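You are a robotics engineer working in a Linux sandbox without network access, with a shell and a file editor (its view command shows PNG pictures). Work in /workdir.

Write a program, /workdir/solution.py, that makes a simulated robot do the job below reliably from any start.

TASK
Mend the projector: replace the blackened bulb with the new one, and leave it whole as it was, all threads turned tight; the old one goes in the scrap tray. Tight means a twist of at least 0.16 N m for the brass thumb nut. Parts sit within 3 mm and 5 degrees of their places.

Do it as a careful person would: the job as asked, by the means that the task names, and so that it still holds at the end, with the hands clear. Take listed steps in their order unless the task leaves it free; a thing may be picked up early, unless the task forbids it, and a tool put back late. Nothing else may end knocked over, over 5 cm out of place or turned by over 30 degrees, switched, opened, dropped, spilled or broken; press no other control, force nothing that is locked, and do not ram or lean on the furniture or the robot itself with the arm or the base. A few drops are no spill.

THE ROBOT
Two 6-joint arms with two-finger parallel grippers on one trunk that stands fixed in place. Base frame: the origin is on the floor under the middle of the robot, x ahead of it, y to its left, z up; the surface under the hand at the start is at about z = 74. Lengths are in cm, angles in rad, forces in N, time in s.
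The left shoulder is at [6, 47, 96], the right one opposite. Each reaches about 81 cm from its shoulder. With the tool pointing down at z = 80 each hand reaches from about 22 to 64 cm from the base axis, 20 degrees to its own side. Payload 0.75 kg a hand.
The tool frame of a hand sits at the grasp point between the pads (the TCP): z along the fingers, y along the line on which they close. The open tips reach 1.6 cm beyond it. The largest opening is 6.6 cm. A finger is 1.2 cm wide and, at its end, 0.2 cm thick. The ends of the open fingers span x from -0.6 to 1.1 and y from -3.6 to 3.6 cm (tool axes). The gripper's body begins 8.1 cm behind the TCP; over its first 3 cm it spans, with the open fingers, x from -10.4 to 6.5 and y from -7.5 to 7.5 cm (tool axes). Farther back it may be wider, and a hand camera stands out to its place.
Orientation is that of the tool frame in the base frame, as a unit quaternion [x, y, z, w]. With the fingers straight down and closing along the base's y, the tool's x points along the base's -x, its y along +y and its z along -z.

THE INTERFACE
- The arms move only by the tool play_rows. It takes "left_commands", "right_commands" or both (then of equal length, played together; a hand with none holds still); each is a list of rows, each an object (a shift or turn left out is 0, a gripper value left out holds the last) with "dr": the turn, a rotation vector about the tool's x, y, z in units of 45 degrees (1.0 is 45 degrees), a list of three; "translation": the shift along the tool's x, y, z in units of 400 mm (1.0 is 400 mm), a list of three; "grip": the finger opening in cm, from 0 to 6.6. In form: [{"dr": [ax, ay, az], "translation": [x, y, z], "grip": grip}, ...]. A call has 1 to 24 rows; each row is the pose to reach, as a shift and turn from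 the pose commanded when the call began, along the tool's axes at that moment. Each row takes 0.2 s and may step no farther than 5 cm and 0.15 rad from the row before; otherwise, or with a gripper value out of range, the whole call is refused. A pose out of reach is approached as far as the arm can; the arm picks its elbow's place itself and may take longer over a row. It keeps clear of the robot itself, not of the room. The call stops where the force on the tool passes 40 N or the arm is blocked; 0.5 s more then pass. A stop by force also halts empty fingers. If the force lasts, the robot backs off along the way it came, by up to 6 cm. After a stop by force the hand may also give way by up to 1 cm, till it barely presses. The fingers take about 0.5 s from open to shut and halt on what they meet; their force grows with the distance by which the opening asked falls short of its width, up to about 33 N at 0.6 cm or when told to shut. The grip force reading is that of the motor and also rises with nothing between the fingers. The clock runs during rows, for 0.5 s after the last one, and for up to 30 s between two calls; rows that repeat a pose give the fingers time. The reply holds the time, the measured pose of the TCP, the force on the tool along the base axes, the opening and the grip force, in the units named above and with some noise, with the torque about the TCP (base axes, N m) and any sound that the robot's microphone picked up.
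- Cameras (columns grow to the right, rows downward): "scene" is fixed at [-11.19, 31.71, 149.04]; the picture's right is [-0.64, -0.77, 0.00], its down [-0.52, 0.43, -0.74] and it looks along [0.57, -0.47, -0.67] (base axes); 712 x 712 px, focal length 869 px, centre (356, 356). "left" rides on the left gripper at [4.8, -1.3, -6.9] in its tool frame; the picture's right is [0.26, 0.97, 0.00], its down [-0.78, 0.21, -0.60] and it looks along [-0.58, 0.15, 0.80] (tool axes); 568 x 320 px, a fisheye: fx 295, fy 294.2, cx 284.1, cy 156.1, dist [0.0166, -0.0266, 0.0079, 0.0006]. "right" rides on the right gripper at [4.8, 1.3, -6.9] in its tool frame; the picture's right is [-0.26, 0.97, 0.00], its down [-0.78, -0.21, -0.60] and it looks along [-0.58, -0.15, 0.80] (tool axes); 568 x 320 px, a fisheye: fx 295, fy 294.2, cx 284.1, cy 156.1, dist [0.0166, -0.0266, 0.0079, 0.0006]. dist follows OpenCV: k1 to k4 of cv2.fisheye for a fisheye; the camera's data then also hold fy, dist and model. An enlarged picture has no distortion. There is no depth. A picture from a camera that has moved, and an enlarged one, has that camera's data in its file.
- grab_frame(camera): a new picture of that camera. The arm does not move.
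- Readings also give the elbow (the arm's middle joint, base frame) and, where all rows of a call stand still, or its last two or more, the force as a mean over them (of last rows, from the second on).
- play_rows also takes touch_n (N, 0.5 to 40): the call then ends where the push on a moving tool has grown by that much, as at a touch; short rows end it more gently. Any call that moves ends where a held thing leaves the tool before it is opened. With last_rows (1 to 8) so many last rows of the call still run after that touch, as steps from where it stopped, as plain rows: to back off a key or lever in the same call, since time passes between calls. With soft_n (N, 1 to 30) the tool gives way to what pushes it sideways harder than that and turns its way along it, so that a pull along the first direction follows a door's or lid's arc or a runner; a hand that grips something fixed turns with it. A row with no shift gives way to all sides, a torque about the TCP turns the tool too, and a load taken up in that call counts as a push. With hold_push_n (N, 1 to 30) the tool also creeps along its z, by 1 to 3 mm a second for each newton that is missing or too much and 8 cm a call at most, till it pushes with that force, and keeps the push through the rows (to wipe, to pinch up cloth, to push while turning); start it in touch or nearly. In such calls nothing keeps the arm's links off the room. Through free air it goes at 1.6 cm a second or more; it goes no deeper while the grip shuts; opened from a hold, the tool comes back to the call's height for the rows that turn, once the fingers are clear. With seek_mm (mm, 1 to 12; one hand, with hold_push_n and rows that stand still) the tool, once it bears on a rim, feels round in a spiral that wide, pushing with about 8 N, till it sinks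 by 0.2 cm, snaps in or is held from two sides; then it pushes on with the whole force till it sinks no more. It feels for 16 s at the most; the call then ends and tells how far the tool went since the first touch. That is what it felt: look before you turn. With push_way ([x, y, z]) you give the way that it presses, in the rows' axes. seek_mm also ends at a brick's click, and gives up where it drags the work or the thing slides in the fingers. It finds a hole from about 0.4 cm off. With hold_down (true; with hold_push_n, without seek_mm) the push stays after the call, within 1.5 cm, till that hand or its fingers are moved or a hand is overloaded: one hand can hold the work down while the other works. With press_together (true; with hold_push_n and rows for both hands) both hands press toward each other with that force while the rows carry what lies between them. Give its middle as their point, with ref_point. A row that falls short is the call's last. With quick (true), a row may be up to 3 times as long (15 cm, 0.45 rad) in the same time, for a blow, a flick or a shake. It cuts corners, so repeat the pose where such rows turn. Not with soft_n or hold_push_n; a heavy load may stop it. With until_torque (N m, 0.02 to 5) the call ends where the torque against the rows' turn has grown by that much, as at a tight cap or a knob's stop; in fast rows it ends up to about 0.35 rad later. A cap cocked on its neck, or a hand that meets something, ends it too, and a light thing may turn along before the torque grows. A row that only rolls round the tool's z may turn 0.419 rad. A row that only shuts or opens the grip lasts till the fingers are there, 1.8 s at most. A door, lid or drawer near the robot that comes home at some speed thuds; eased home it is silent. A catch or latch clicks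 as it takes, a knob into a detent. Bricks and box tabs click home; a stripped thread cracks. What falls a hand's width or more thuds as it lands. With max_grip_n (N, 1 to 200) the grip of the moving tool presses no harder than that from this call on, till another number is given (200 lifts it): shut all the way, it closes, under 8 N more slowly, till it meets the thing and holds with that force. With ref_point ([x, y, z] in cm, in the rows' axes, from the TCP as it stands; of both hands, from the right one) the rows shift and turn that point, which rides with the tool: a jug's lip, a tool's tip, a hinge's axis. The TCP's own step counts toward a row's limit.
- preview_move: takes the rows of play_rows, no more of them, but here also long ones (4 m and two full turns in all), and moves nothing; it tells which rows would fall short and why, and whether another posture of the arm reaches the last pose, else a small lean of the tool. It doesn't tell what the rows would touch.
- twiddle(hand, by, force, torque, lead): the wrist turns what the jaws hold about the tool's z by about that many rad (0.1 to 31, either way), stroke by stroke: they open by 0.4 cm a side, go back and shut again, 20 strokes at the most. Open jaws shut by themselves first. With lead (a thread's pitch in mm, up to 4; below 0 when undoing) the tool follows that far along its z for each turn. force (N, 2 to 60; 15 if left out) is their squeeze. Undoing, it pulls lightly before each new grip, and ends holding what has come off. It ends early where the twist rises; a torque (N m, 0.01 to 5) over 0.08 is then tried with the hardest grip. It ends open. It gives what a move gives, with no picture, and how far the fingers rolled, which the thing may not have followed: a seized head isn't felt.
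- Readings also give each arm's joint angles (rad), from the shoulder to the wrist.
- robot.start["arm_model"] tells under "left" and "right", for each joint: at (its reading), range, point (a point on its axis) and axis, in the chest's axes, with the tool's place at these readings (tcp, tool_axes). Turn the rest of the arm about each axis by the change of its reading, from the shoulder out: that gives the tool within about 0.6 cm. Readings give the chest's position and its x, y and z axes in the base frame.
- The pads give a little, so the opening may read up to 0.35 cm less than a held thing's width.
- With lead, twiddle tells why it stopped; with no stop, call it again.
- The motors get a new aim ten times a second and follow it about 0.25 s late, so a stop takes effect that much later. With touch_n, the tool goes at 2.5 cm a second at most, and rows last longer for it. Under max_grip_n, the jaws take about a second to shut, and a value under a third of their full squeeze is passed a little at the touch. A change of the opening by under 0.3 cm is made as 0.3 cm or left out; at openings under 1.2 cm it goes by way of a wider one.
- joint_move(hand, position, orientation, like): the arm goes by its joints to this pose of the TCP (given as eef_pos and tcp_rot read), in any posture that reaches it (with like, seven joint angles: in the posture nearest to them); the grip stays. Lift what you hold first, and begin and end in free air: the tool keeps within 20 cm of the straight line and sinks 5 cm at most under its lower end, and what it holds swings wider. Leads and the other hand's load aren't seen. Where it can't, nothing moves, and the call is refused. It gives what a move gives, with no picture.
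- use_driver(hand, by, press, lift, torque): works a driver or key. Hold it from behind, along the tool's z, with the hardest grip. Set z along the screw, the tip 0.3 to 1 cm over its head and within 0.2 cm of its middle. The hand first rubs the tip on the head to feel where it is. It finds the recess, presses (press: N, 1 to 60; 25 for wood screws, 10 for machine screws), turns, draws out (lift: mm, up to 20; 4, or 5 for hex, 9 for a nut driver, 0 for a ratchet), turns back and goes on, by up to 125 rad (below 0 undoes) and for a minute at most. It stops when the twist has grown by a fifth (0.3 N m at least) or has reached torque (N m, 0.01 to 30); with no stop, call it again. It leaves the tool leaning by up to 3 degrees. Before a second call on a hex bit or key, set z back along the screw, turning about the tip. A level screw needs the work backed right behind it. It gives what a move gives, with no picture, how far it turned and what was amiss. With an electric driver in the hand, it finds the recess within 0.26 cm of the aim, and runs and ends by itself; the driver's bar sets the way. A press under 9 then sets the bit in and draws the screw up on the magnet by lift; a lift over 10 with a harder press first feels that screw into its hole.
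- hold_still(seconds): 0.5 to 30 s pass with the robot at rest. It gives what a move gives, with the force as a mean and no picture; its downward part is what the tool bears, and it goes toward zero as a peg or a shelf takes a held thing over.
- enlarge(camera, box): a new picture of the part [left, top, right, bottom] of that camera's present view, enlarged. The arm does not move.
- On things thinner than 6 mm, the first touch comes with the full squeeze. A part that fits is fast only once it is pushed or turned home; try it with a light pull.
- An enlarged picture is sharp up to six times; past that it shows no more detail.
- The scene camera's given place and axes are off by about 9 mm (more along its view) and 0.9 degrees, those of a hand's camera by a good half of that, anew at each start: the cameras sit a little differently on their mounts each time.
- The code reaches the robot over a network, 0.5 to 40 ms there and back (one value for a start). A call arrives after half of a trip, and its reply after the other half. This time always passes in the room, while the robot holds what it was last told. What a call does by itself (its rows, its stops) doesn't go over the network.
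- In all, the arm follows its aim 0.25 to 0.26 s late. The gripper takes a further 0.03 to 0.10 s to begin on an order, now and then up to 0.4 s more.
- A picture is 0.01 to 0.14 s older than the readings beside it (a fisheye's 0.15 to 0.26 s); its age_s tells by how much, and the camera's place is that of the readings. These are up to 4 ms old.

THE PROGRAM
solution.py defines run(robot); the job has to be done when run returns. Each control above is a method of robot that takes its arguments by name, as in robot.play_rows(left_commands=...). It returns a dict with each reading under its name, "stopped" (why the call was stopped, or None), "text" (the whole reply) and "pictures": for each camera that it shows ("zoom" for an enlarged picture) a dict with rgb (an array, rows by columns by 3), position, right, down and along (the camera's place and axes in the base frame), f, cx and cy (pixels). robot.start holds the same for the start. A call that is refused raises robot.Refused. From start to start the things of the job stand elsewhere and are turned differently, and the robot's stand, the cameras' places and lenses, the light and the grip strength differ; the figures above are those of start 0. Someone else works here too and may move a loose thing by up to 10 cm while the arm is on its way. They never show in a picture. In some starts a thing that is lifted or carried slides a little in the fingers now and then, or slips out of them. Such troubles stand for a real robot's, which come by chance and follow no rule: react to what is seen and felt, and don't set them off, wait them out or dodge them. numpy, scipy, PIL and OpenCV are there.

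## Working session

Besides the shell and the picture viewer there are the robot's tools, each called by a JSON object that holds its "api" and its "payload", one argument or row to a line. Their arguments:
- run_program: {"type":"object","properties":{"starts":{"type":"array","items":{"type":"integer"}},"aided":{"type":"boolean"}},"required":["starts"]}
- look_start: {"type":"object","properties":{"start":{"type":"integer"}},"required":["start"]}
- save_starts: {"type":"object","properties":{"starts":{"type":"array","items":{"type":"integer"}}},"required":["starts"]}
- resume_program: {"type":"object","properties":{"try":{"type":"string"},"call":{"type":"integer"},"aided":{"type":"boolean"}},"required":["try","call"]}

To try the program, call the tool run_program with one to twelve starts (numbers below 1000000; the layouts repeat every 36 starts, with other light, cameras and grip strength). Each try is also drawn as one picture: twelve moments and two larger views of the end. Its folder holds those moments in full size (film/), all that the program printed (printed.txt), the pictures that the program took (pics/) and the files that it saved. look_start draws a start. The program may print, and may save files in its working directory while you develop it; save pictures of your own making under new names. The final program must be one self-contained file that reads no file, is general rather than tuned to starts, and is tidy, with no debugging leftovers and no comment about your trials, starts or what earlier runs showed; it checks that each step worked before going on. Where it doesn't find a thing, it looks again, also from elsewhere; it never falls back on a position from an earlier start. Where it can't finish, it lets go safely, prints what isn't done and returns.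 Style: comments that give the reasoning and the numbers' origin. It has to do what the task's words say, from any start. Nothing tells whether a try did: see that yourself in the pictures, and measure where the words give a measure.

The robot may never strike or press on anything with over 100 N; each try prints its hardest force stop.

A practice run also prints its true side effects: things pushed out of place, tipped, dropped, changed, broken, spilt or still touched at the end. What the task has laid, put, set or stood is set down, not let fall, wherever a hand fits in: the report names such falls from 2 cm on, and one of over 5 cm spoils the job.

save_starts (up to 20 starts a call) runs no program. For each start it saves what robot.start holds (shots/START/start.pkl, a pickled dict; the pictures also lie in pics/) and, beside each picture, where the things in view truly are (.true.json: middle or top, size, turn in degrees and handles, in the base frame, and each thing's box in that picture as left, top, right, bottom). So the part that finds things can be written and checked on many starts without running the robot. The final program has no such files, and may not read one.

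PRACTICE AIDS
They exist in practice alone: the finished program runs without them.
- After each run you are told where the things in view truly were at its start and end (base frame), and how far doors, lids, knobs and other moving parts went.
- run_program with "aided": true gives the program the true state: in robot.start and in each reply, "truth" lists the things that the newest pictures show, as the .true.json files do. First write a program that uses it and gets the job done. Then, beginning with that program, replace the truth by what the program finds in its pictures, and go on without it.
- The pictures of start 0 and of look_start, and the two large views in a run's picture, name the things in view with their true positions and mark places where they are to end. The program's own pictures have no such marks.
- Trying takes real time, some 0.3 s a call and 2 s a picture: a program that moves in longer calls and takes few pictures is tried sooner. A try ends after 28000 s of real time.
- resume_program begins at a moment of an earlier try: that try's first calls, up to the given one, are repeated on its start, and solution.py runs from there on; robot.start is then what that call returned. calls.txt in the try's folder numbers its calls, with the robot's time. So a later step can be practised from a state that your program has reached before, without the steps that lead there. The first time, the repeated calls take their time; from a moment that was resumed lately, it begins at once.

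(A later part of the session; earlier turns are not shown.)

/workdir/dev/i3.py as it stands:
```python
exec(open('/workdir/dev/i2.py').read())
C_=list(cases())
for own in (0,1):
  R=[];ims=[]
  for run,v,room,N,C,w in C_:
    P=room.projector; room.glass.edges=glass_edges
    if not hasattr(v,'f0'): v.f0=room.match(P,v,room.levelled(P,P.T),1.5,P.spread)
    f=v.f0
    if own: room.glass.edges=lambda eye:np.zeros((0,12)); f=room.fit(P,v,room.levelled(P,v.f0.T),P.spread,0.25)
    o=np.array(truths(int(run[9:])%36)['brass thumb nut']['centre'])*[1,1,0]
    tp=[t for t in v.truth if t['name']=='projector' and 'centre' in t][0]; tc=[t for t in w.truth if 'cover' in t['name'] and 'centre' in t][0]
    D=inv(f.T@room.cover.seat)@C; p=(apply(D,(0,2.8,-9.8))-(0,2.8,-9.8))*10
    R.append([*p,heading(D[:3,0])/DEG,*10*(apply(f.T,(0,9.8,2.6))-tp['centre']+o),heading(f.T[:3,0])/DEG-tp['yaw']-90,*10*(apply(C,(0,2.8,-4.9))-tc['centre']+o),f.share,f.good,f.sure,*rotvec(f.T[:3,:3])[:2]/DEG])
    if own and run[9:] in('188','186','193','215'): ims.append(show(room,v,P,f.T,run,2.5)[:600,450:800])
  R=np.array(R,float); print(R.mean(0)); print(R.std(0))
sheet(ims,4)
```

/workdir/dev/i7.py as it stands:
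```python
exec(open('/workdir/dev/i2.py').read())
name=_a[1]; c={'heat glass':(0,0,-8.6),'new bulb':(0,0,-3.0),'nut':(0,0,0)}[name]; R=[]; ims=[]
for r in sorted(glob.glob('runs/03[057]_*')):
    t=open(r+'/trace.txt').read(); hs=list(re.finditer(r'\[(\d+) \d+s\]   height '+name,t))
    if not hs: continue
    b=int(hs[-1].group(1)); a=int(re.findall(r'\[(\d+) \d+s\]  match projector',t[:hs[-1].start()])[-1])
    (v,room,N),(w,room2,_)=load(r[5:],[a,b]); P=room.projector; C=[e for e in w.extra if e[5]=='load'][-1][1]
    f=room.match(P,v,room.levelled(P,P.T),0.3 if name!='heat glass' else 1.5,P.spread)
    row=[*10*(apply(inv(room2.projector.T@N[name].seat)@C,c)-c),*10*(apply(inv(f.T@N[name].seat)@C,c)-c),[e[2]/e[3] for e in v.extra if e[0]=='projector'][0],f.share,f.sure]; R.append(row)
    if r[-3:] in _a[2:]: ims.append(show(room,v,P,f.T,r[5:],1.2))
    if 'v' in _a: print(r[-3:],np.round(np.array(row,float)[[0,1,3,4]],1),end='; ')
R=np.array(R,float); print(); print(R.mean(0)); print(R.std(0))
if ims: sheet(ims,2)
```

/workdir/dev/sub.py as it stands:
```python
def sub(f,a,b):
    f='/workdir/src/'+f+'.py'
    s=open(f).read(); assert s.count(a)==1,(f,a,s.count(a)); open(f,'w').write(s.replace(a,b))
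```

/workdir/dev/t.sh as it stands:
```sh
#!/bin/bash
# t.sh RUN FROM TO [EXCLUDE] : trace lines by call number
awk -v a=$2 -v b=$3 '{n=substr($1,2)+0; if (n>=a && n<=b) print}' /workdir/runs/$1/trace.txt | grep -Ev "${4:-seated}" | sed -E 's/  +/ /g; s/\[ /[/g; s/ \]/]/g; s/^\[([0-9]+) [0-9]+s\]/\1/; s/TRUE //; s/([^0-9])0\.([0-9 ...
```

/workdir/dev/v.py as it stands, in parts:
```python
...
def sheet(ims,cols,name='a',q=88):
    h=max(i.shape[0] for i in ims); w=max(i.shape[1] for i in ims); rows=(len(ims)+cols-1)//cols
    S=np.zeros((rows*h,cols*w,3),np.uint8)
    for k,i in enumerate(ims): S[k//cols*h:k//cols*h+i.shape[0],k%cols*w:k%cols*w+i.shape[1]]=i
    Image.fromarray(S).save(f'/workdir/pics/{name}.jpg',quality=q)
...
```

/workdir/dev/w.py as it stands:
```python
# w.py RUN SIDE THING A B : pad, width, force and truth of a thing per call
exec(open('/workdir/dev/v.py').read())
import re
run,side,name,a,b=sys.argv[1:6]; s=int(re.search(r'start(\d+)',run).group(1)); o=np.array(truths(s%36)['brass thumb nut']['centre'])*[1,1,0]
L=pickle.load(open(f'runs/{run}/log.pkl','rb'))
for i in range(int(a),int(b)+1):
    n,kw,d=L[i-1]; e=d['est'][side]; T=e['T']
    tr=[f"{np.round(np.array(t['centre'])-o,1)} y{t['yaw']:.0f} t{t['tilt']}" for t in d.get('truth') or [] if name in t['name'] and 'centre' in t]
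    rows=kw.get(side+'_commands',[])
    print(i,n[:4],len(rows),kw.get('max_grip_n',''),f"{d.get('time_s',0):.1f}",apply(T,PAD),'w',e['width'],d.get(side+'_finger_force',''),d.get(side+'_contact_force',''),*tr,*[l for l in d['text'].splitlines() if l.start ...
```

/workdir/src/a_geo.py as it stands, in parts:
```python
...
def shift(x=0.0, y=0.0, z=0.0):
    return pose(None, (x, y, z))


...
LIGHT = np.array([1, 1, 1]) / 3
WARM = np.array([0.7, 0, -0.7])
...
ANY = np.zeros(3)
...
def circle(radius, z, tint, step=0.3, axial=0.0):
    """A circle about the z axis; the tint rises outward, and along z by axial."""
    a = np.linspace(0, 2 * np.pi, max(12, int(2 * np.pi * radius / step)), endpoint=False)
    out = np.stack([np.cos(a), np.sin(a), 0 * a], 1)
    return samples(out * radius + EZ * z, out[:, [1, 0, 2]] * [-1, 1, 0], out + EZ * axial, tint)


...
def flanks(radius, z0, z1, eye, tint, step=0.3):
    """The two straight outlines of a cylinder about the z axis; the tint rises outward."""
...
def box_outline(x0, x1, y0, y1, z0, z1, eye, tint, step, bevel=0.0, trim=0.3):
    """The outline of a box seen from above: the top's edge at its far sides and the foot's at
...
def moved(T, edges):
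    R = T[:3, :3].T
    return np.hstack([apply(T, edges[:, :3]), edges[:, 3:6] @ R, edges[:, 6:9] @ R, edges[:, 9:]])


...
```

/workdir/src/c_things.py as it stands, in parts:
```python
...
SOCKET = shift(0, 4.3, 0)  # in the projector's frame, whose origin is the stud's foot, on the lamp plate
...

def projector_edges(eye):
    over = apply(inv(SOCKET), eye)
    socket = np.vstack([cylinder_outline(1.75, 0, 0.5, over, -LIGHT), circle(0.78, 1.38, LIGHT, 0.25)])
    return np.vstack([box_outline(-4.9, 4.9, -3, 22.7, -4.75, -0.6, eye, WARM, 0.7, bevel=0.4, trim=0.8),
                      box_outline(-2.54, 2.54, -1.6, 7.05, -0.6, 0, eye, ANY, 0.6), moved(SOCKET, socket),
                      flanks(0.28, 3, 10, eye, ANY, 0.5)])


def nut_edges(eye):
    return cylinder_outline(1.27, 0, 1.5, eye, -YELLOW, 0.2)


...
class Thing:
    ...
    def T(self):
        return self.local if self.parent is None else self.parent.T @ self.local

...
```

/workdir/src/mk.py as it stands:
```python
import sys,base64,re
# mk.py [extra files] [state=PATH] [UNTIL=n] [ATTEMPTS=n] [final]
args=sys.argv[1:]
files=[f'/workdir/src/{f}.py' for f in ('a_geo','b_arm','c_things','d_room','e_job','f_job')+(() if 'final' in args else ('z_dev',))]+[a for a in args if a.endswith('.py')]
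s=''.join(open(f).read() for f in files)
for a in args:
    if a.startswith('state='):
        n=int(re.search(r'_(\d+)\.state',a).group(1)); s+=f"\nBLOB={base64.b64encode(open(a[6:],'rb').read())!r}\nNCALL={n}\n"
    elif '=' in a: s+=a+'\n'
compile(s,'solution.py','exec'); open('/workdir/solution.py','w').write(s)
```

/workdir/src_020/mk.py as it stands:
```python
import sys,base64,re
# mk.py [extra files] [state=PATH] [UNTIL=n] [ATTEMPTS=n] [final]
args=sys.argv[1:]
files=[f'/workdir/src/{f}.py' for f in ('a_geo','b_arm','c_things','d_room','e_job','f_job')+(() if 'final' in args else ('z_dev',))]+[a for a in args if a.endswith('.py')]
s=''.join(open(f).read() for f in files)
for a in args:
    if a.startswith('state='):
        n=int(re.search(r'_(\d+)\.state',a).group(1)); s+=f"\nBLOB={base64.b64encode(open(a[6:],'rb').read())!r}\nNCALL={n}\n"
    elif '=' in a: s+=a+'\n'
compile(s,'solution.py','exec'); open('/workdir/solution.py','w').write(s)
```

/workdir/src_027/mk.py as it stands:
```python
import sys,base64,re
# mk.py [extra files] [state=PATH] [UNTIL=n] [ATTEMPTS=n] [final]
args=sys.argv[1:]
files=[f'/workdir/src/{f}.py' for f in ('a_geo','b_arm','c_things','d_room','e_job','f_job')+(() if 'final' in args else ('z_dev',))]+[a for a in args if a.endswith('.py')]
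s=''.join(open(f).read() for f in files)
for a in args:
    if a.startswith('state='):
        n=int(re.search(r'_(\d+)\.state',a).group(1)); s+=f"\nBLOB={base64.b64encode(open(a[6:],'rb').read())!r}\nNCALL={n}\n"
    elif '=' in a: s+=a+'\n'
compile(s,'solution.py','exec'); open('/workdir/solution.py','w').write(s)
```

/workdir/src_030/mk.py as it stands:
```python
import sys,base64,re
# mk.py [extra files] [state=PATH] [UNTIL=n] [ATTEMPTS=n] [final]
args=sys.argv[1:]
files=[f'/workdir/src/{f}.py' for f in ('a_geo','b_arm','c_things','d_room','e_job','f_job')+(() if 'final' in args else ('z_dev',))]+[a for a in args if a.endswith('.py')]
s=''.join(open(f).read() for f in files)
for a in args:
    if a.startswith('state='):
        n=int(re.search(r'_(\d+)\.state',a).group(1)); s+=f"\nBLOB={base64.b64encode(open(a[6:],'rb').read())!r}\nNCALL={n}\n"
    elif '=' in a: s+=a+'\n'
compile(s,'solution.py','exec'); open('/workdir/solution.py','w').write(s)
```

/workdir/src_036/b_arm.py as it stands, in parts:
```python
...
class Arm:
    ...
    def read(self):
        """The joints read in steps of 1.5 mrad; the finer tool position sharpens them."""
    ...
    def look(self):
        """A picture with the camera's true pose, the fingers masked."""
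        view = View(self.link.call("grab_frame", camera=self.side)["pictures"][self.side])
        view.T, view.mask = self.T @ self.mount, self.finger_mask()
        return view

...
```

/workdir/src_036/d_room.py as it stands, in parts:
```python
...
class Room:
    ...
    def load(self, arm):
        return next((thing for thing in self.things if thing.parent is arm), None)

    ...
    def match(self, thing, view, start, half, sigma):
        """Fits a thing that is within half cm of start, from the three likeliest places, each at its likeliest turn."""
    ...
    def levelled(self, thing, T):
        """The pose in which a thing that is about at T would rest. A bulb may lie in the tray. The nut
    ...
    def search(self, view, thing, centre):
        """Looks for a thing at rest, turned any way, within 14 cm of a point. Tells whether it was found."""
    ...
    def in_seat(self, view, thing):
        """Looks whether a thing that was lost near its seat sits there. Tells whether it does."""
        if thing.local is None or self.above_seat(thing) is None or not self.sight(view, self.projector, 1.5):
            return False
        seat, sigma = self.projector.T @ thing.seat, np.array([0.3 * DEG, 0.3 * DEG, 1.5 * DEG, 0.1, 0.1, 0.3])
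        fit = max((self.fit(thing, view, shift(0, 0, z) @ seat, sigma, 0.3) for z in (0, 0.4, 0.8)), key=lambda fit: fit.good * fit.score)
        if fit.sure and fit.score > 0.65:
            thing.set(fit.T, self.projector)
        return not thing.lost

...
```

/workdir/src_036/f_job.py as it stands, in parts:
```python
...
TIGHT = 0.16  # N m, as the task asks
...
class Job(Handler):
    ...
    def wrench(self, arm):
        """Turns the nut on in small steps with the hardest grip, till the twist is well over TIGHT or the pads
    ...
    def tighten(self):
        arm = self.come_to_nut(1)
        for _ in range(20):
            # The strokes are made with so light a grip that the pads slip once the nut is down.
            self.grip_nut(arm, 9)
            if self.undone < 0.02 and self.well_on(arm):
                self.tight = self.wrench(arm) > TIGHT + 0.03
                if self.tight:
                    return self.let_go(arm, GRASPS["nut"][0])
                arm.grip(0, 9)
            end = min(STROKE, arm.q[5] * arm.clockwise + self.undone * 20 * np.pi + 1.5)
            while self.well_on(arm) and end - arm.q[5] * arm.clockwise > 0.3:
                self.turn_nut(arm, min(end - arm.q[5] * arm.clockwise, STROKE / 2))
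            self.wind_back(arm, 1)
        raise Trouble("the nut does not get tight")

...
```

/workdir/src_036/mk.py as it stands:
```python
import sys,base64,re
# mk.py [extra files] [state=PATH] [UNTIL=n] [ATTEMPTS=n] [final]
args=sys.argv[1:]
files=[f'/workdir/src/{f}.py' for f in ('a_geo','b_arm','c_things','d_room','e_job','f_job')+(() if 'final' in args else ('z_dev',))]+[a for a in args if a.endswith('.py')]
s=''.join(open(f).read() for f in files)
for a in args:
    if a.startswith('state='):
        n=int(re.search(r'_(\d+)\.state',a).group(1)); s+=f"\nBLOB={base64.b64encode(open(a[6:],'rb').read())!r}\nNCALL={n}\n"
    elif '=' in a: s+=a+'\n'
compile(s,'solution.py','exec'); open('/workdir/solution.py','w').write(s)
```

```bash
cd /workdir; python3 - <<'E'
exec(open('dev/sub.py').read())
s=open('src/c_things.py').read()
a=s.index('def projector_edges'); b=s.index('def nut_edges')
s=s[:a]+'''def projector_edges(eye):
    """The base, the lamp plate, the stud, and the socket's white flange and dark bore."""
    return np.vstack([box_outline(-4.9, 4.9, -3, 22.7, -4.75, -0.6, eye, WARM, 0.7, bevel=0.4, trim=0.8),
                      box_outline(-2.54, 2.54, -1.6, 7.15, -0.7, 0, eye, ANY, 0.6), flanks(0.29, 3, 10, eye, ANY, 0.5),
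                      moved(SOCKET, circle(1.75, 0.3, -LIGHT)), moved(SOCKET, circle(0.82, 1.5, LIGHT, 0.15))])


'''+s[b:]
open('src/c_things.py','w').write(s)
E
cat > dev/i11.py <<'E'
# regression: redo logged matches and searches
exec(open('/workdir/dev/i2.py').read())
import collections; R=collections.defaultdict(list)
for r in sorted(glob.glob('runs/'+_a[1])):
    t=open(r+'/trace.txt').read()
    S={int(a):(n,ok=='True') for a,n,ok in re.findall(r'\[(\d+) \d+s\] search (tray|projector) (\w+)',t)}
    calls=[int(x) for x in re.findall(r'\[(\d+) \d+s\]  match (?:projector|tray)',t)]
    for v,room,N in load(r[5:],calls):
        v.arm.look=lambda v=v:v; room.look(v.arm)
        for name in('projector','tray'):
            es=[e for e in v.extra if e[0]==name]
            if not es: continue
            e=max(es,key=lambda e:e[2]*e[4]); th=N[name]; old=e[2]>=20 and e[2]/e[3]>.48 and e[2]/e[3]*e[4]>.26
            if v.call in S and S[v.call][0]==name:
                ok=room.search(v,th,np.array([0,-10,75.]) if th.local is None else th.T[:3,3]); R[name+' search'].append([S[v.call][1],ok]); continue
            f=room.match(th,v,room.levelled(th,th.T),1.0,th.spread); k=name+(' covered' if name=='projector' and room.cover.parent is th else '')
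            R[k].append([old,f.sure,e[2]/max(e[3],1),f.share,e[4],f.score])
            if old!=f.sure or f.share*f.score<.33: print(r[5:],v.call,k,np.array(R[k][-1],float))
for k,x in R.items(): print(k,len(x),np.mean(np.array(x,float),0))
E
time OMP_NUM_THREADS=1 python3 dev/i11.py '035_*' & (OMP_NUM_THREADS=1 python3 dev/i3.py | head -2; OMP_NUM_THREADS=1 python3 dev/i7.py 'heat glass'); wait
```

```text
[  1.07  -0.13   0.67   0.11  -0.25   0.61  -0.71  -0.12   0.43   0.77   0.39   0.89 190.64   1.    -0.36   0.09]
[0.75 0.69 0.39 0.25 0.74 0.53 0.44 0.34 0.45 0.73 0.37 0.04 8.45 0.   0.13 0.15]

[ 0.2   1.01 -0.04  0.61  0.24  0.16  0.81  0.93  1.  ]
[0.56 0.83 1.09 0.62 0.85 0.75 0.06 0.03 0.  ]
035_start180 367 projector [1.   1.   0.8  0.55 0.43 0.54]
035_start190 357 projector [0.   0.   0.61 0.39 0.22 0.44]
tray search 26 [0.92 0.92]
projector covered 284 [1.   1.   0.88 0.88 0.92 0.93]
projector 137 [0.99 0.99 0.74 0.84 0.85 0.85]
tray 11 [0.91 0.91 0.95 0.97 0.87 0.9 ]
projector search 1 [1. 1.]
real	2m37.037s
user	2m35.432s
sys	0m1.089s
```

```bash
cd /workdir; for r in runs/035_*; do grep " wrench" $r/trace.txt | tail -1 | sed -E 's/\[[0-9]+ [0-9]+s\] +//; s/TRUE.*//' | awk '{s=""; for(i=NF-11;i<=NF;i++) s=s" "$i; print $2, s}'; done; OMP_NUM_THREADS=1 python3 dev/w.py 035_start190 left nut 143 156 | sed -E 's/ +/ /g' | cut -c1-130
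```

```text
0.248  -20, 0, 210, 200, 230, 260, 290, 280, 320, 20] grip 31.8
0.258  190, 170, 240, 210, 250, 290, 310, 250, 350, 0] grip 30.9
0.247  130, 160, 210, 230, 250, 270, 260, 270, 350, 40] grip 31.3
0.282  120, 170, 240, 220, 200, 290, 290, 320, 400, 50] grip 29.7
0.258  150, 170, 230, 220, 250, 290, 270, 310, 350, 10] grip 32.3
0.240  150, 160, 210, 190, 200, 250, 300, 250, 300, -20] grip 30.9
0.245  -20, -30, 180, 200, 220, 230, 270, 300, 330, 0] grip 32.6
0.279  110, 120, 120, 140, 160, 270, 280, 290, 330, 0] grip 28.9
0.261  30, 20, 150, 190, 200, 280, 280, 310, 320, -80] grip 32.0
0.269  0, -30, 50, 240, 240, 250, 290, 360, 380, 10] grip 32.5
0.242  250, 230, 260, 260, 270, 260, 260, 290, 270, -20] grip 32.5
143 play 13 319.9 [-0.25 -0.13 90.55] w 2.54 10.7 [1.3, -1.7, 0.5] [-0.3 0. 90.5] y62 t0
144 play 2 320.8 [ 0.23 0.12 90.46] w 4.21 0.0 [5.7, -7.3, 1.3] [-0.3 0. 90.5] y62 t0
145 play 23 326.2 [-0.35 -0.14 90.84] w 4.21 0.2 [-2.0, 2.8, -0.4] [-0.3 0. 90.5] y62 t0
146 play 23 331.3 [-0.28 -0. 90.55] w 4.21 0.0 [-0.5, 0.7, -0.1] [-0.3 0. 90.5] y62 t0
147 grab 0 0.0 [-0.28 -0. 90.55] w 4.21 [-0.3 0. 90.5] y62 t0
148 play 4 333.0 [-0.32 -0.19 90.29] w 4.21 0.1 [-1.2, -0.3, 1.5] [-0.3 0. 90.5] y62 t0
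149 play 4 334.3 [-0.31 0.05 90.3 ] w 4.21 0.0 [-4.6, 6.0, -1.4] [-0.3 0. 90.5] y62 t0
150 play 4 335.7 [-0.17 -0.12 90.7 ] w 4.21 0.1 [-0.4, 0.0, 1.3] [-0.3 0. 90.5] y62 t0
151 play 4 337.0 [-0.36 0.01 89.95] w 4.21 0.0 [-5.4, 5.6, 0.3] [-0.3 0. 90.5] y62 t0
152 play 4 338.3 [-0.08 -0.44 90.74] w 4.21 0.1 [8.6, -11.2, 1.2] [-0.3 0. 90.5] y62 t0
153 play 3 339.5 [-0.01 -0.54 90.94] w 4.21 0.1 [-2.7, 3.9, -2.2] [-0.3 0. 90.5] y62 t0
154 play 2 12.0 342.8 [ 0.1 -0.68 91.45] w 0.0 14.5 [6.7, -9.2, 6.5] [-0.3 0. 90.5] y60 t0
155 play 3 343.9 [ 0.17 -0.8 91.49] w 0.0 14.2 [6.3, -8.3, 0.6] [-0.3 0. 90.5] y60 t0
156 play 2 345.1 [ 0.08 -0.9 91.77] w 1.21 0.1 [-3.2, 4.4, -1.7] [-0.3 0. 90.5] y60 t0
```

```bash
cd /workdir; python3 - <<'E'
exec(open('dev/sub.py').read())
sub('f_job','''                self.tight = self.wrench(arm) > TIGHT + 0.03
                if self.tight:
''','''                twist = self.wrench(arm)
                self.tight = twist > TIGHT + 0.03
                if self.tight:
                    print(f"The nut took a twist of {twist:.2f} N m.")
''')
sub('d_room','''        fit = max((self.fit(thing, view, shift(0, 0, z) @ seat, sigma, 0.3) for z in (0, 0.4, 0.8)), key=lambda fit: fit.good * fit.score)
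''','''        fits = [self.fit(thing, view, shift(0, 0, z) @ seat, sigma, 0.3) for z in (0, 0.4, 0.8)]
        fit = max(fits, key=lambda fit: fit.good * fit.score)
''')
E
python3 src/mk.py
```

```text
(no output)
```

{"api": "run_program", "payload": {
  "starts": [242,230,252,255,257,258,261,262,265,269,271,277],
  "aided": true
}}

```text
start 242: the program ran to its end; ended at 1417 s after 754 calls; force stops 0; side effects: none; picture: runs/037_start242/film.png
truly, at the start (base frame, cm): louvred cover middle [36.7, 2.9, 84.3], turned -90.0 degrees; new bulb middle [41.8, -4.7, 76.2], turned 77.0 degrees; brass thumb nut middle [36.7, 0.1, 89.9], turned -90.0 degrees; scrap tray top [36.7, -17.8, 75.4], turned -90.0 degrees; scrap tray middle [36.7, -17.8, 76.1], turned -90.0 degrees; projector middle [36.7, 9.9, 82.6], turned -90.0 degrees; short lap board middle [36.7, 8.5, 75.4], turned -90.0 degrees; projector leaflet middle [63.2, -5.1, 87.3], turned -81.0 degrees
truly, at the end (base frame, cm): louvred cover middle [36.2, 2.8, 84.3], turned -92.0 degrees; brass thumb nut middle [36.1, 0.0, 89.9], turned -141.0 degrees; blackened bulb middle [38.9, -19.3, 77.5], turned 120.0 degrees; scrap tray top [36.8, -18.0, 75.4], turned -90.0 degrees; scrap tray middle [36.8, -18.0, 76.1], turned -90.0 degrees
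Could not put the nut on the stud: the nut is not where it was
The nut took a twist of 0.24 N m.
The projector is mended.

start 230: the program ran to its end; ended at 1308 s after 695 calls; force stops 0; side effects: none; picture: runs/037_start230/film.png
truly, at the start (base frame, cm): louvred cover middle [46.7, 7.9, 84.3], turned -90.0 degrees; new bulb middle [39.8, -4.8, 76.3], turned -57.0 degrees; brass thumb nut middle [46.7, 5.1, 89.9], turned -90.0 degrees; scrap tray top [45.4, -12.7, 75.4], turned 91.0 degrees; projector middle [46.7, 14.9, 82.6], turned -90.0 degrees; scrap tray middle [45.4, -12.7, 76.1], turned 91.0 degrees; short lap board middle [46.7, 13.5, 75.4], turned -90.0 degrees; projector leaflet middle [71.9, 11.5, 87.3], turned -89.0 degrees
truly, at the end (base frame, cm): louvred cover middle [46.1, 7.7, 84.3], turned -92.0 degrees; brass thumb nut middle [46.0, 5.0, 89.9], turned -22.0 degrees; blackened bulb middle [45.5, -12.6, 76.6], turned -89.0 degrees; scrap tray top [45.6, -12.7, 75.4], turned 91.0 degrees
The nut took a twist of 0.26 N m.
The projector is mended.

start 252: the program ran to its end; ended at 1288 s after 687 calls; force stops 0; side effects: none; picture: runs/037_start252/film.png
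truly, at the start (base frame, cm): louvred cover middle [36.7, 7.9, 84.3], turned -90.0 degrees; new bulb middle [32.1, -2.3, 76.3], turned -43.0 degrees; brass thumb nut middle [36.7, 5.1, 89.9], turned -90.0 degrees; scrap tray top [36.7, -12.8, 75.4], turned -90.0 degrees; projector middle [36.7, 14.9, 82.6], turned -90.0 degrees; scrap tray middle [36.7, -12.8, 76.1], turned -90.0 degrees; short lap board middle [36.7, 13.5, 75.4], turned -90.0 degrees; projector leaflet middle [69.8, 3.4, 87.3], turned -78.0 degrees
truly, at the end (base frame, cm): louvred cover middle [36.6, 7.9, 84.3], turned -90.0 degrees; brass thumb nut middle [36.6, 5.1, 89.9], turned 71.0 degrees; blackened bulb middle [37.3, -13.0, 76.7], turned -110.0 degrees; scrap tray top [36.7, -12.5, 75.4], turned -90.0 degrees; projector middle [36.7, 14.9, 82.6], turned -90.0 degrees
The nut took a twist of 0.25 N m.
The projector is mended.

start 255: the program ran to its end; ended at 1206 s after 633 calls; force stops 0; side effects: none; picture: runs/037_start255/film.png
truly, at the start (base frame, cm): louvred cover middle [41.7, 17.9, 84.3], turned -90.0 degrees; new bulb middle [47.6, 5.0, 76.3], turned 10.0 degrees; brass thumb nut middle [41.7, 15.1, 89.9], turned -90.0 degrees; scrap tray top [41.7, -2.8, 75.4], turned -90.0 degrees; projector middle [41.7, 24.9, 82.6], turned -90.0 degrees; scrap tray middle [41.7, -2.8, 76.1], turned -90.0 degrees; short lap board middle [41.7, 23.5, 75.4], turned -90.0 degrees
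truly, at the end (base frame, cm): louvred cover middle [41.5, 17.7, 84.3], turned -91.0 degrees; brass thumb nut middle [41.5, 15.0, 89.9], turned -68.0 degrees; blackened bulb middle [42.6, -2.7, 76.7], turned -99.0 degrees; scrap tray top [41.9, -2.8, 75.4], turned -90.0 degrees; projector middle [41.6, 24.8, 82.6], turned -91.0 degrees; short lap board middle [41.8, 23.5, 75.4], turned -90.0 degrees
The nut took a twist of 0.24 N m.
The projector is mended.

start 257: the program ran to its end; ended at 1847 s after 671 calls; force stops 0; side effects: none; picture: runs/037_start257/film.png
truly, at the start (base frame, cm): louvred cover middle [41.7, 7.9, 84.3], turned -90.0 degrees; new bulb middle [48.9, -3.3, 76.3], turned 117.0 degrees; brass thumb nut middle [41.7, 5.1, 89.9], turned -90.0 degrees; scrap tray top [32.7, -8.5, 75.4], turned -117.0 degrees; projector middle [41.7, 14.9, 82.6], turned -90.0 degrees; scrap tray middle [32.7, -8.5, 76.1], turned -117.0 degrees; short lap board middle [41.7, 13.5, 75.4], turned -90.0 degrees; projector leaflet middle [69.1, 7.4, 87.3], turned -100.0 degrees
truly, at the end (base frame, cm): green heat glass middle [41.6, 9.4, 84.3], turned -157.0 degrees; louvred cover middle [58.5, 40.7, 76.9], turned -87.0 degrees; new bulb middle [41.7, 9.5, 84.1], turned 161.0 degrees; brass thumb nut middle [36.2, 41.1, 75.7], turned 129.0 degrees; blackened bulb middle [33.1, -8.9, 76.7], turned -119.0 degrees; scrap tray top [32.6, -8.3, 75.4], turned -118.0 degrees; projector middle [41.7, 14.9, 82.6], turned -90.0 degrees
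Could not put the cover back: stopped in row 7 (left hand): the held thing left the tool
Could not find the cover: the cover is nowhere to be seen
Could not find the cover: the cover is nowhere to be seen
Could not find the cover: the cover is nowhere to be seen
Could not find the cover: the cover is nowhere to be seen
Could not find the cover: the cover is nowhere to be seen
Not done: find the cover; put the cover back; put the nut on the stud; turn the nut tight.

start 258: the program ran to its end; ended at 1322 s after 703 calls; force stops 0; side effects: none; picture: runs/037_start258/film.png
truly, at the start (base frame, cm): louvred cover middle [41.7, -2.1, 84.3], turned -90.0 degrees; new bulb middle [36.7, -13.1, 76.2], turned -38.0 degrees; brass thumb nut middle [41.7, -4.9, 89.9], turned -90.0 degrees; scrap tray top [41.7, -22.8, 75.4], turned -90.0 degrees; projector middle [41.7, 4.9, 82.6], turned -90.0 degrees; short lap board middle [41.7, 3.5, 75.4], turned -90.0 degrees; scrap tray middle [41.7, -22.8, 76.1], turned -90.0 degrees; projector leaflet middle [68.8, -8.4, 87.3], turned -98.0 degrees
truly, at the end (base frame, cm): louvred cover middle [41.8, -2.2, 84.3], turned -90.0 degrees; brass thumb nut middle [41.8, -4.9, 89.9], turned -50.0 degrees; blackened bulb middle [42.0, -22.1, 76.7], turned -90.0 degrees; scrap tray top [41.7, -22.8, 75.4], turned -90.0 degrees; scrap tray middle [41.7, -22.8, 76.1], turned -90.0 degrees
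The nut took a twist of 0.24 N m.
The projector is mended.

start 261: the program ran to its end; ended at 1298 s after 675 calls; force stops 0; side effects: none; picture: runs/037_start261/film.png
truly, at the start (base frame, cm): louvred cover middle [41.7, 7.9, 84.3], turned -90.0 degrees; new bulb middle [36.8, -3.8, 76.3], turned -35.0 degrees; brass thumb nut middle [41.7, 5.1, 89.9], turned -90.0 degrees; scrap tray top [41.7, -12.8, 75.4], turned -90.0 degrees; projector middle [41.7, 14.9, 82.6], turned -90.0 degrees; scrap tray middle [41.7, -12.8, 76.1], turned -90.0 degrees; short lap board middle [41.7, 13.5, 75.4], turned -90.0 degrees
truly, at the end (base frame, cm): louvred cover middle [41.5, 7.7, 84.3], turned -91.0 degrees; brass thumb nut middle [41.5, 5.0, 89.9], turned -84.0 degrees; blackened bulb middle [41.4, -13.1, 76.7], turned -90.0 degrees; scrap tray top [41.8, -12.8, 75.4], turned -90.0 degrees
The nut took a twist of 0.25 N m.
The projector is mended.

start 262: the program ran to its end; ended at 1360 s after 736 calls; force stops 0; side effects: none; picture: runs/037_start262/film.png
truly, at the start (base frame, cm): louvred cover middle [41.7, 2.9, 84.3], turned -90.0 degrees; new bulb middle [38.9, -5.5, 76.3], turned 108.0 degrees; brass thumb nut middle [41.7, 0.1, 89.9], turned -90.0 degrees; scrap tray top [34.0, -14.7, 75.4], turned -117.0 degrees; projector middle [41.7, 9.9, 82.6], turned -90.0 degrees; scrap tray middle [34.0, -14.7, 76.1], turned -117.0 degrees; short lap board middle [41.7, 8.5, 75.4], turned -90.0 degrees
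truly, at the end (base frame, cm): louvred cover middle [41.1, 2.8, 84.3], turned -92.0 degrees; brass thumb nut middle [41.0, 0.0, 89.9], turned 1.0 degrees; blackened bulb middle [35.4, -14.5, 76.7], turned 64.0 degrees; scrap tray top [34.1, -14.8, 75.4], turned -117.0 degrees
Could not set the nut aside: stopped in row 10 (left hand): the held thing left the tool
Could not set the heat glass aside: stopped in row 12 (left hand): the held thing left the tool
Could not stand the new bulb in the socket: the new bulb is not where it was
The nut took a twist of 0.26 N m.
The projector is mended.

start 265: the program ran to its end; ended at 1310 s after 700 calls; force stops 0; side effects: none; picture: runs/037_start265/film.png
truly, at the start (base frame, cm): louvred cover middle [41.7, 2.9, 84.3], turned -90.0 degrees; new bulb middle [34.0, -7.2, 76.2], turned 60.0 degrees; brass thumb nut middle [41.7, 0.1, 89.9], turned -90.0 degrees; scrap tray top [50.2, -14.7, 75.4], turned -58.0 degrees; projector middle [41.7, 9.9, 82.6], turned -90.0 degrees; short lap board middle [41.7, 8.5, 75.4], turned -90.0 degrees; scrap tray middle [50.2, -14.7, 76.1], turned -58.0 degrees; projector leaflet middle [71.3, 7.2, 87.3], turned -86.0 degrees
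truly, at the end (base frame, cm): louvred cover middle [41.0, 2.9, 84.3], turned -93.0 degrees; brass thumb nut middle [40.9, 0.0, 89.9], turned -158.0 degrees; blackened bulb middle [50.7, -14.0, 76.7], turned -58.0 degrees; scrap tray top [50.3, -14.7, 75.4], turned -58.0 degrees
Could not put the nut on the stud: the nut is not where it was
The nut took a twist of 0.27 N m.
The projector is mended.

start 269: the program ran to its end; ended at 1336 s after 707 calls; force stops 0; side effects: none; picture: runs/037_start269/film.png
truly, at the start (base frame, cm): louvred cover middle [41.7, 7.9, 84.3], turned -90.0 degrees; new bulb middle [56.6, -8.9, 75.2], turned 158.0 degrees; brass thumb nut middle [41.7, 5.1, 89.9], turned -90.0 degrees; scrap tray top [41.7, -12.8, 75.4], turned -90.0 degrees; projector middle [41.7, 14.9, 82.6], turned -90.0 degrees; short lap board middle [41.7, 13.5, 75.4], turned -90.0 degrees; scrap tray middle [41.7, -12.8, 76.1], turned -90.0 degrees
truly, at the end (base frame, cm): louvred cover middle [41.5, 7.8, 84.3], turned -91.0 degrees; brass thumb nut middle [41.4, 5.1, 89.9], turned 86.0 degrees; blackened bulb middle [42.6, -12.5, 76.6], turned 75.0 degrees; scrap tray top [41.9, -11.9, 75.4], turned -91.0 degrees; projector middle [41.6, 14.9, 82.6], turned -91.0 degrees
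Could not set the heat glass aside: stopped in row 12 (left hand): the held thing left the tool
Could not put the nut on the stud: stopped in row 6 (left hand): the held thing left the tool
The nut took a twist of 0.26 N m.
The projector is mended.

start 271: the program ran to its end; ended at 1442 s after 786 calls; force stops 0; side effects: none; picture: runs/037_start271/film.png
truly, at the start (base frame, cm): louvred cover middle [51.7, 12.9, 84.3], turned -90.0 degrees; new bulb middle [61.1, 10.3, 76.2], turned 70.0 degrees; brass thumb nut middle [51.7, 10.1, 89.9], turned -90.0 degrees; scrap tray top [51.7, -7.8, 75.4], turned -90.0 degrees; projector middle [51.7, 19.9, 82.6], turned -90.0 degrees; scrap tray middle [51.7, -7.8, 76.1], turned -90.0 degrees; short lap board middle [51.7, 18.5, 75.4], turned -90.0 degrees
truly, at the end (base frame, cm): louvred cover middle [50.3, 12.6, 84.3], turned -95.0 degrees; brass thumb nut middle [50.1, 9.9, 89.9], turned -68.0 degrees; blackened bulb middle [52.3, -8.3, 76.7], turned -109.0 degrees; scrap tray top [51.9, -7.8, 75.4], turned -90.0 degrees
Could not unscrew the nut: stopped in row 11 (left hand): the held thing left the tool
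The nut took a twist of 0.24 N m.
The projector is mended.

start 277: the program ran to its end; ended at 1336 s after 690 calls; force stops 0; side effects: none; picture: runs/037_start277/film.png
truly, at the start (base frame, cm): louvred cover middle [46.7, 12.9, 84.3], turned -90.0 degrees; new bulb middle [46.0, 4.5, 76.2], turned -96.0 degrees; brass thumb nut middle [46.7, 10.1, 89.9], turned -90.0 degrees; scrap tray top [46.7, -7.8, 75.4], turned -90.0 degrees; scrap tray middle [46.7, -7.8, 76.1], turned -90.0 degrees; projector middle [46.7, 19.9, 82.6], turned -90.0 degrees; short lap board middle [46.7, 18.5, 75.4], turned -90.0 degrees
truly, at the end (base frame, cm): louvred cover middle [46.5, 12.7, 84.3], turned -91.0 degrees; brass thumb nut middle [46.5, 10.0, 89.9], turned 114.0 degrees; blackened bulb middle [47.4, -8.8, 76.6], turned 62.0 degrees; scrap tray top [46.6, -8.2, 75.4], turned -90.0 degrees; projector middle [46.6, 19.8, 82.6], turned -91.0 degrees
The nut took a twist of 0.25 N m.
The projector is mended.
```

```bash
cd /workdir; a=$(grep -n "===== 7" runs/037_start242/trace.txt | head -1 | sed -E 's/.*\[([0-9]+) .*/\1/'); W=150 dev/t.sh 037_start242 $a $((a+32)) "NO|seated" | head -30; for r in runs/037_*; do echo -n "${r: -3}:"; for t in "new bulb" "heat glass" "cover" "nut"; do echo -n " $(grep -c "height $t" $r/trace.txt)"; done; echo -n "; "; done; echo; a=$(grep -n "STOP" runs/037_start257/trace.txt | head -1 | sed -E 's/.*\[([0-9]+) .*/\1/'); dev/t.sh 037_start257 $((a-5)) $((a+1)); OMP_NUM_THREADS=1 python3 dev/w.py 037_start257 left cover $((a-2)) $((a+1)) | sed -E 's/ +/ /g'
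```

```text
278 ===== 7 lay the old bulb in the tray
280 travel right [-9.87 -47.67 105.95] q [-.08 -.49 2.04 .08 1.56 -.05] err [.06 .05 .22] .1s
282 travel left [-7.37 -10.67 84.01] q [1.15 .89 .94 .13 1.02 -.61] err [.12 .08 -.02] .3s
295 advance left [-7.37 -7.31 75.31] short 2.16 F [-4.2 7.6 9.3] err [.52 -.1 2.13]
299 match old bulb OK 30 55 .71 [-7. -8.8 76.2] y172 t90 err [-.08 0. .1]
299 set down [-7.3 -11.16 78.84] rot [-18.95 -1.66 -9.91] rise 71
299 plan old bulb 2.7 2.7s ('right', 'lean 90', array([.2, 0. , .3]))
301 travel left [-9.81 48.66 105.72] q [-.07 -.5 2.02 -.02 1.61 -.01] err [-.08 -.05 .44] .1s
303 travel right [-7.05 -8.06 81.7] q [1.01 .53 1.66 .05 .93 -.48] err [-.08 -.36 -.17] .1s
305 match old bulb OK 48 52 .90 [-7. -8.8 76.2] y172 t90 err [-.22 .15 .09]
308 match old bulb OK 47 51 .48 [-7. -8.8 76.2] y172 t90 err [-.21 .14 .08]
230: 1 1 1 2; 242: 1 1 1 2; 252: 1 1 1 1; 255: 1 1 1 1; 257: 1 1 0 0; 258: 3 1 1 1; 261: 2 1 1 1; 262: 1 1 4 1; 265: 1 1 1 2; 269: 1 1 1 1; 271: 3 3 2 1; 277: 2 1 1 1; 
472 advance left [4.81 32.64 83.25] short .05 F [.4 -1.2 2.] err [.13 -.13 .05]
473 pinch cover 5.75 pad in thing [.15 2.73 -3.1]
475 load cover OK 152 160 .99 w 5.75 [5.4 32.9 82.3] y-90 t0 err [-.23 .08 -.02]
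476 STOP play_rows stopped in row 7 (left hand): the held thing left the tool; the commanded pose is now the measured one
476 TROUBLE stopped in row 7 (left hand): the held thing left the tool
474 play 8 907.3 [ 5.14 32.89 84.09] w 5.75 22.7 [1.1, 0.2, -5.2] [ 5.4 32.9 82.3] y-90 t0
475 grab 0 0.0 [ 5.14 32.89 84.09] w 5.75 [ 5.4 32.9 82.3] y-90 t0
476 play 24 910.4 [ 7.6 29.55 94.55] w 0.23 0.1 [2.1, -0.8, 0.8] [16.8 35.6 76.9] y-87 t90
477 play 3 911.5 [ 7.61 29.59 94.55] w 0.0 25.7 [1.2, -0.1, -0.6] [16.8 35.6 76.9] y-87 t90
```

```bash
cd /workdir; W=130 dev/t.sh 037_start242 309 345 "NO|seated" | grep -v "travel right\b.*-47" | awk '!s[$1 $2 $3]++' | head -24; OMP_NUM_THREADS=1 python3 dev/w.py 037_start242 right blackened 319 332 | sed -E 's/ +/ /g'; OMP_NUM_THREADS=1 python3 - <<'E'
exec(open('/workdir/dev/v.py').read())
im=np.array(Image.open(sorted(glob.glob('runs/037_start242/film/*'))[-1]).convert('RGB')); im2=np.array(Image.open(sorted(glob.glob('runs/037_start257/film/*'))[-1]).convert('RGB'))
print(im.shape); sheet([im[200:560],im2[200:560]],2)
E
```

```text
316 advance right [-7.1 -7.93 77.59] short -.28 F [-1.1 -1.9 1.4] err [-.17 -.21 -.28]
317 pinch old bulb 2.36 pad in thing [.48 .14 .05]
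320 travel right [.19 -17.85 81.62] q [.74 .47 1.79 .08 .87 .76] err [-.38 -.06 -.65] .1s
322 travel right [-4.19 -21.46 92.] q [.74 .11 1.91 .07 1.08 .03] err [.02 0. .17] .1s
323 match tray OK 20 28 .46 [0. -17.9 76.1] y-90 t0 err [11.95 5.45 -.99]
323 search tray False [-.3 -17.85 75.] .8s 
324 travel right [2.58 -22.31 92.] q [.62 .26 1.7 .07 1.15 -1.49] err [.01 .03 .06] .1s
325 search tray False [-.3 -17.85 75.] .8s 
327 travel right [-4.53 -14.64 92.] q [.87 .26 1.71 .06 1.13 1.56] err [.09 -.06 -.22] .1s
328 match tray OK 25 32 .49 [0. -17.9 76.1] y-90 t0 err [-2.08 -.13 .01]
328 search tray False [-.3 -17.85 75.] .8s 
329 travel right [-12.26 -22.2 92.] q [.91 -.07 2.13 .06 1.04 .03] err [.08 .06 .31] .1s
330 search tray False [-9. -18. 75.] .8s 
331 travel right [4.67 -21.07 92.] q [.61 .33 1.59 .07 1.19 .02] err [-.16 .01 -.09] .1s
332 match tray OK 23 24 .96 [0. -17.9 76.1] y-90 t0 err [-.45 -.13 -.01]
332 search tray True [9. -18. 75.] 1.0s [1.54 -20.03 74.98] rot [-.01 .01 -.27]
333 travel right [1.54 -19.54 81.64] q [.68 .46 1.78 .06 .87 -.84] err [.22 .06 .09] .1s
339 advance right [1.54 -19.54 75.14] short 3.24 F [1.9 2.9 15.3] err [.19 .5 3.24]
343 match old bulb OK 51 69 .67 [2.1 -19.4 77.5] y120 t111 err [-.17 .95 -.85]
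343 set down [1.54 -20.03 76.63] rot [-69.08 69.41 69.08] rise 0
344 travel right [-2.59 -23.36 92.] q [.68 .12 1.92 .07 1.08 .03] err [-.27 -.17 -.33] .1s
345 match tray OK 38 47 .92 [.1 -18.1 76.1] y-90 t0 err [-.77 -0. .04]
345 search tray True [1.54 -20.03 75.] .9s [-.67 -18.1 75.03] rot [.01 -.02 89.72]
319 play 3 645.7 [-7.54 -9. 77.63] w 2.36 19.0 [-0.4, -1.0, -3.8] [-7.4 -9.2 78. ] y166 t91
320 play 20 650.3 [ -0.65 -17.92 79.48] w 2.36 18.2 [5.2, 4.1, -3.0] [ -0.3 -18. 79.9] y88 t91
321 grab 0 0.0 [ -0.65 -17.92 79.48] w 2.36 [ -0.3 -18. 79.9] y88 t91
322 play 13 653.6 [ -4.48 -21.75 90.67] w 2.36 18.4 [4.1, 4.6, -1.3] [ -4.1 -21.9 91.1] y137 t89
323 grab 0 0.0 [ -4.48 -21.75 90.67] w 2.36 [ -4.1 -21.9 91.1] y137 t89
324 play 18 658.7 [ 2.81 -22.64 90.56] w 2.36 19.0 [-4.3, -2.3, -0.7] [ 3.3 -22.6 91. ] y-147 t90
325 grab 0 0.0 [ 2.81 -22.64 90.56] w 2.36 [ 3.3 -22.6 91. ] y-147 t90
326 play 15 663.2 [ -1.65 -17.78 90.39] w 2.36 18.7 [2.8, 2.3, -2.1] [ -1.4 -17.8 90.8] y121 t89
327 play 14 666.5 [ -4.79 -14.44 90.28] w 2.36 17.9 [3.9, 3.8, -1.5] [ -4.5 -14.5 90.7] y55 t89
328 grab 0 0.0 [ -4.79 -14.44 90.28] w 2.36 [ -4.5 -14.5 90.7] y55 t89
329 play 20 672.0 [-12.42 -22.47 90.8 ] w 2.36 18.5 [3.6, 5.0, 0.0] [-12.1 -22.7 91.2] y146 t89
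330 grab 0 0.0 [-12.42 -22.47 90.8 ] w 2.36 [-12.1 -22.7 91.2] y146 t89
331 play 13 676.0 [ 4.14 -21.31 90.42] w 2.36 18.3 [-5.1, -4.0, -1.2] [ 4.5 -21.2 90.9] y127 t90
332 grab 0 0.0 [ 4.14 -21.31 90.42] w 2.36 [ 4.5 -21.2 90.9] y127 t90
(400, 640, 3)
```

View /workdir/pics/a.jpg

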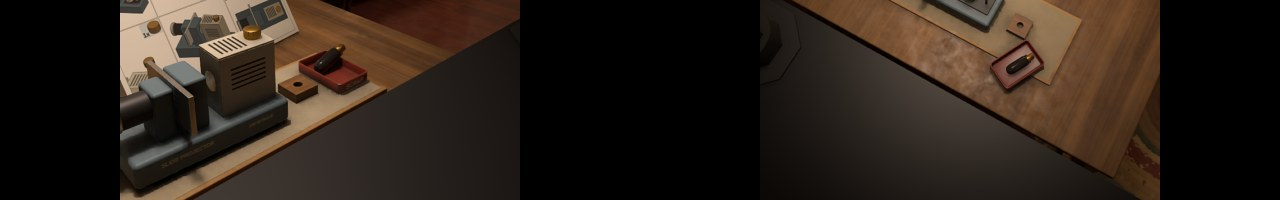

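```bash
cd /workdir; OMP_NUM_THREADS=1 python3 dev/o.py 2 1 037_start242:321,323,332,345; grep -h "match tray" runs/037_start242/trace.txt | grep "^\[321" | cut -c1-140; for r in runs/03[57]_*; do echo -n "${r: -3}:$(grep -c 'search tray' $r/trace.txt) "; done
```

```text
[321 650s]  match tray NO 17 19 0.76 d [-0.34 -0.05 -0.09] [ 0.02 -0.02 -1.13] TRUE [  0.  -17.9  76.1] y-90 t0 err [-0.64 -0.   -0.09]
180:2 183:3 185:3 186:2 188:2 190:3 193:2 198:2 199:2 206:1 210:2 215:2 230:2 242:7 252:2 255:2 257:3 258:2 261:2 262:3 265:2 269:2 271:2 277:2 
```

View /workdir/pics/a.jpg

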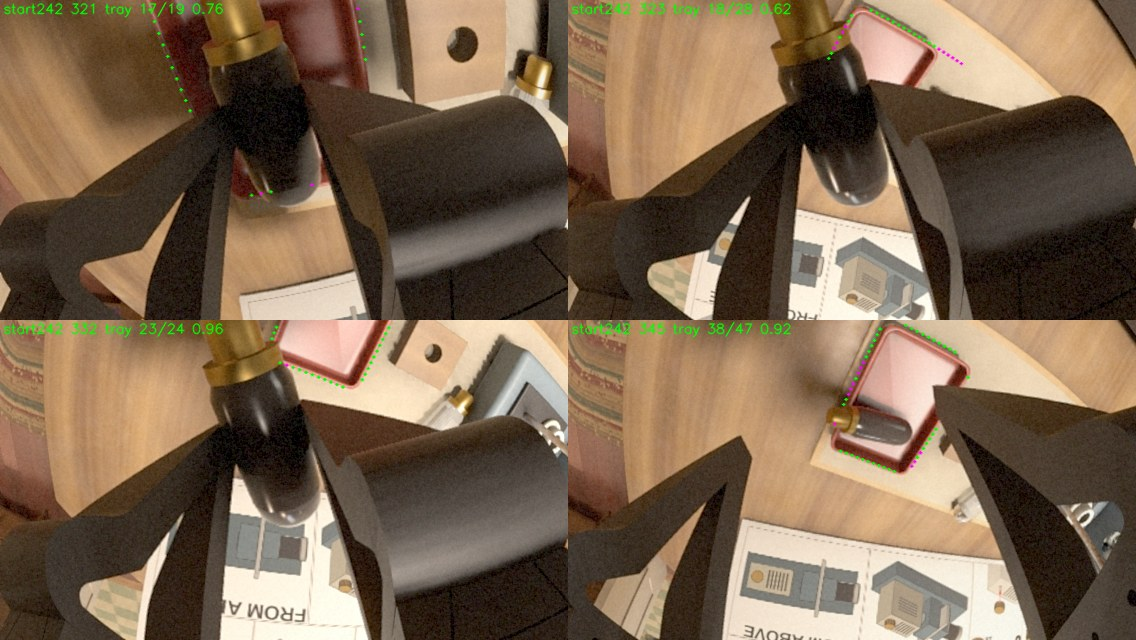

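```bash
cd /workdir; cat > dev/sl.py <<'E'
import glob,re,pickle,numpy as np
seen={}
for r in sorted(glob.glob('runs/0[234]*')):
    try: t=open(r+'/trace.txt').read()
    except: continue
    if not t.startswith('[0 '): continue
    s=r.split('start')[1]; ev=[]
    for m in re.finditer(r'\[(\d+) (\d+)s\] STOP.*row (\d+) \((\w+) hand\): the held thing left',t):
        p=list(re.finditer(r'\[(\d+) (\d+)s\] pinch (\D+) ',t[:m.start()]))[-1]; st=re.findall(r'===== (\d+)',t[:m.start()])
        L=pickle.load(open(r+'/log.pkl','rb')); n=int(m.group(1))
        if n>len(L): continue
        a,b=(L[i-1][2]['est'][m.group(4)]['T'][:3,3] for i in (int(p.group(1)),n)); key={'old bulb':'black','heat glass':'glass'}.get(p.group(3),p.group(3))
        tr=[x['tilt'] for x in (L[min(n+1,len(L)-1)][2].get('truth') or []) if key in x['name'] and 'tilt' in x]
        ev.append(f"{p.group(3)}@{st[-1] if st else '?'} {int(m.group(2))-int(p.group(2))}s up{b[2]-a[2]:.0f} off{np.hypot(*(b-a)[:2]):.0f} t{tr}")
    seen[s]=ev if ev or s not in seen else seen[s]
print(len(seen)); [print(s,'; '.join(e)) for s,e in seen.items() if e]
E
python3 dev/sl.py
```

```text
69
40 new bulb@8 7s up7 off2 t[90]; nut@12 33s up17 off36 t[0]; nut@12 33s up17 off36 t[0]; nut@13 48s up-0 off1 t[0]
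44 nut@2 3s up1 off0 t[0]
45 heat glass@10 6s up10 off0 t[0]; cover@11 6s up18 off1 t[0]
47 cover@4 3s up5 off0 t[0]
54 nut@13 6s up1 off1 t[0]; nut@13 7s up1 off1 t[0]; nut@13 6s up0 off1 t[5]; nut@13 5s up0 off1 t[6]
48 nut@2 9s up1 off1 t[0]; nut@2 4s up1 off1 t[0]; nut@13 9s up-0 off3 t[0]
49 nut@13 8s up1 off1 t[0]
55 nut@2 8s up1 off1 t[0]; nut@13 4s up1 off1 t[0]
71 heat glass@10 6s up6 off0 t[0]
76 cover@4 4s up11 off0 t[0]; nut@12 5s up11 off7 t[180]; nut@3 190s up3 off1 t[0]
82 nut@2 9s up2 off0 t[0]
112 heat glass@5 3s up6 off0 t[0]; new bulb@8 3s up3 off0 t[90]
120 nut@2 16s up4 off1 t[90]
127 nut@12 3s up3 off0 t[0]
199 cover@4 3s up5 off0 t[0]
206 nut@3 23s up3 off11 t[90]
215 heat glass@5 3s up5 off0 t[0]
257 cover@11 5s up13 off4 t[90]
262 nut@3 23s up-11 off35 t[0]; heat glass@5 3s up8 off0 t[0]
269 heat glass@5 3s up8 off0 t[0]; nut@12 4s up10 off4 t[0]
271 nut@2 4s up0 off2 t[0]
```

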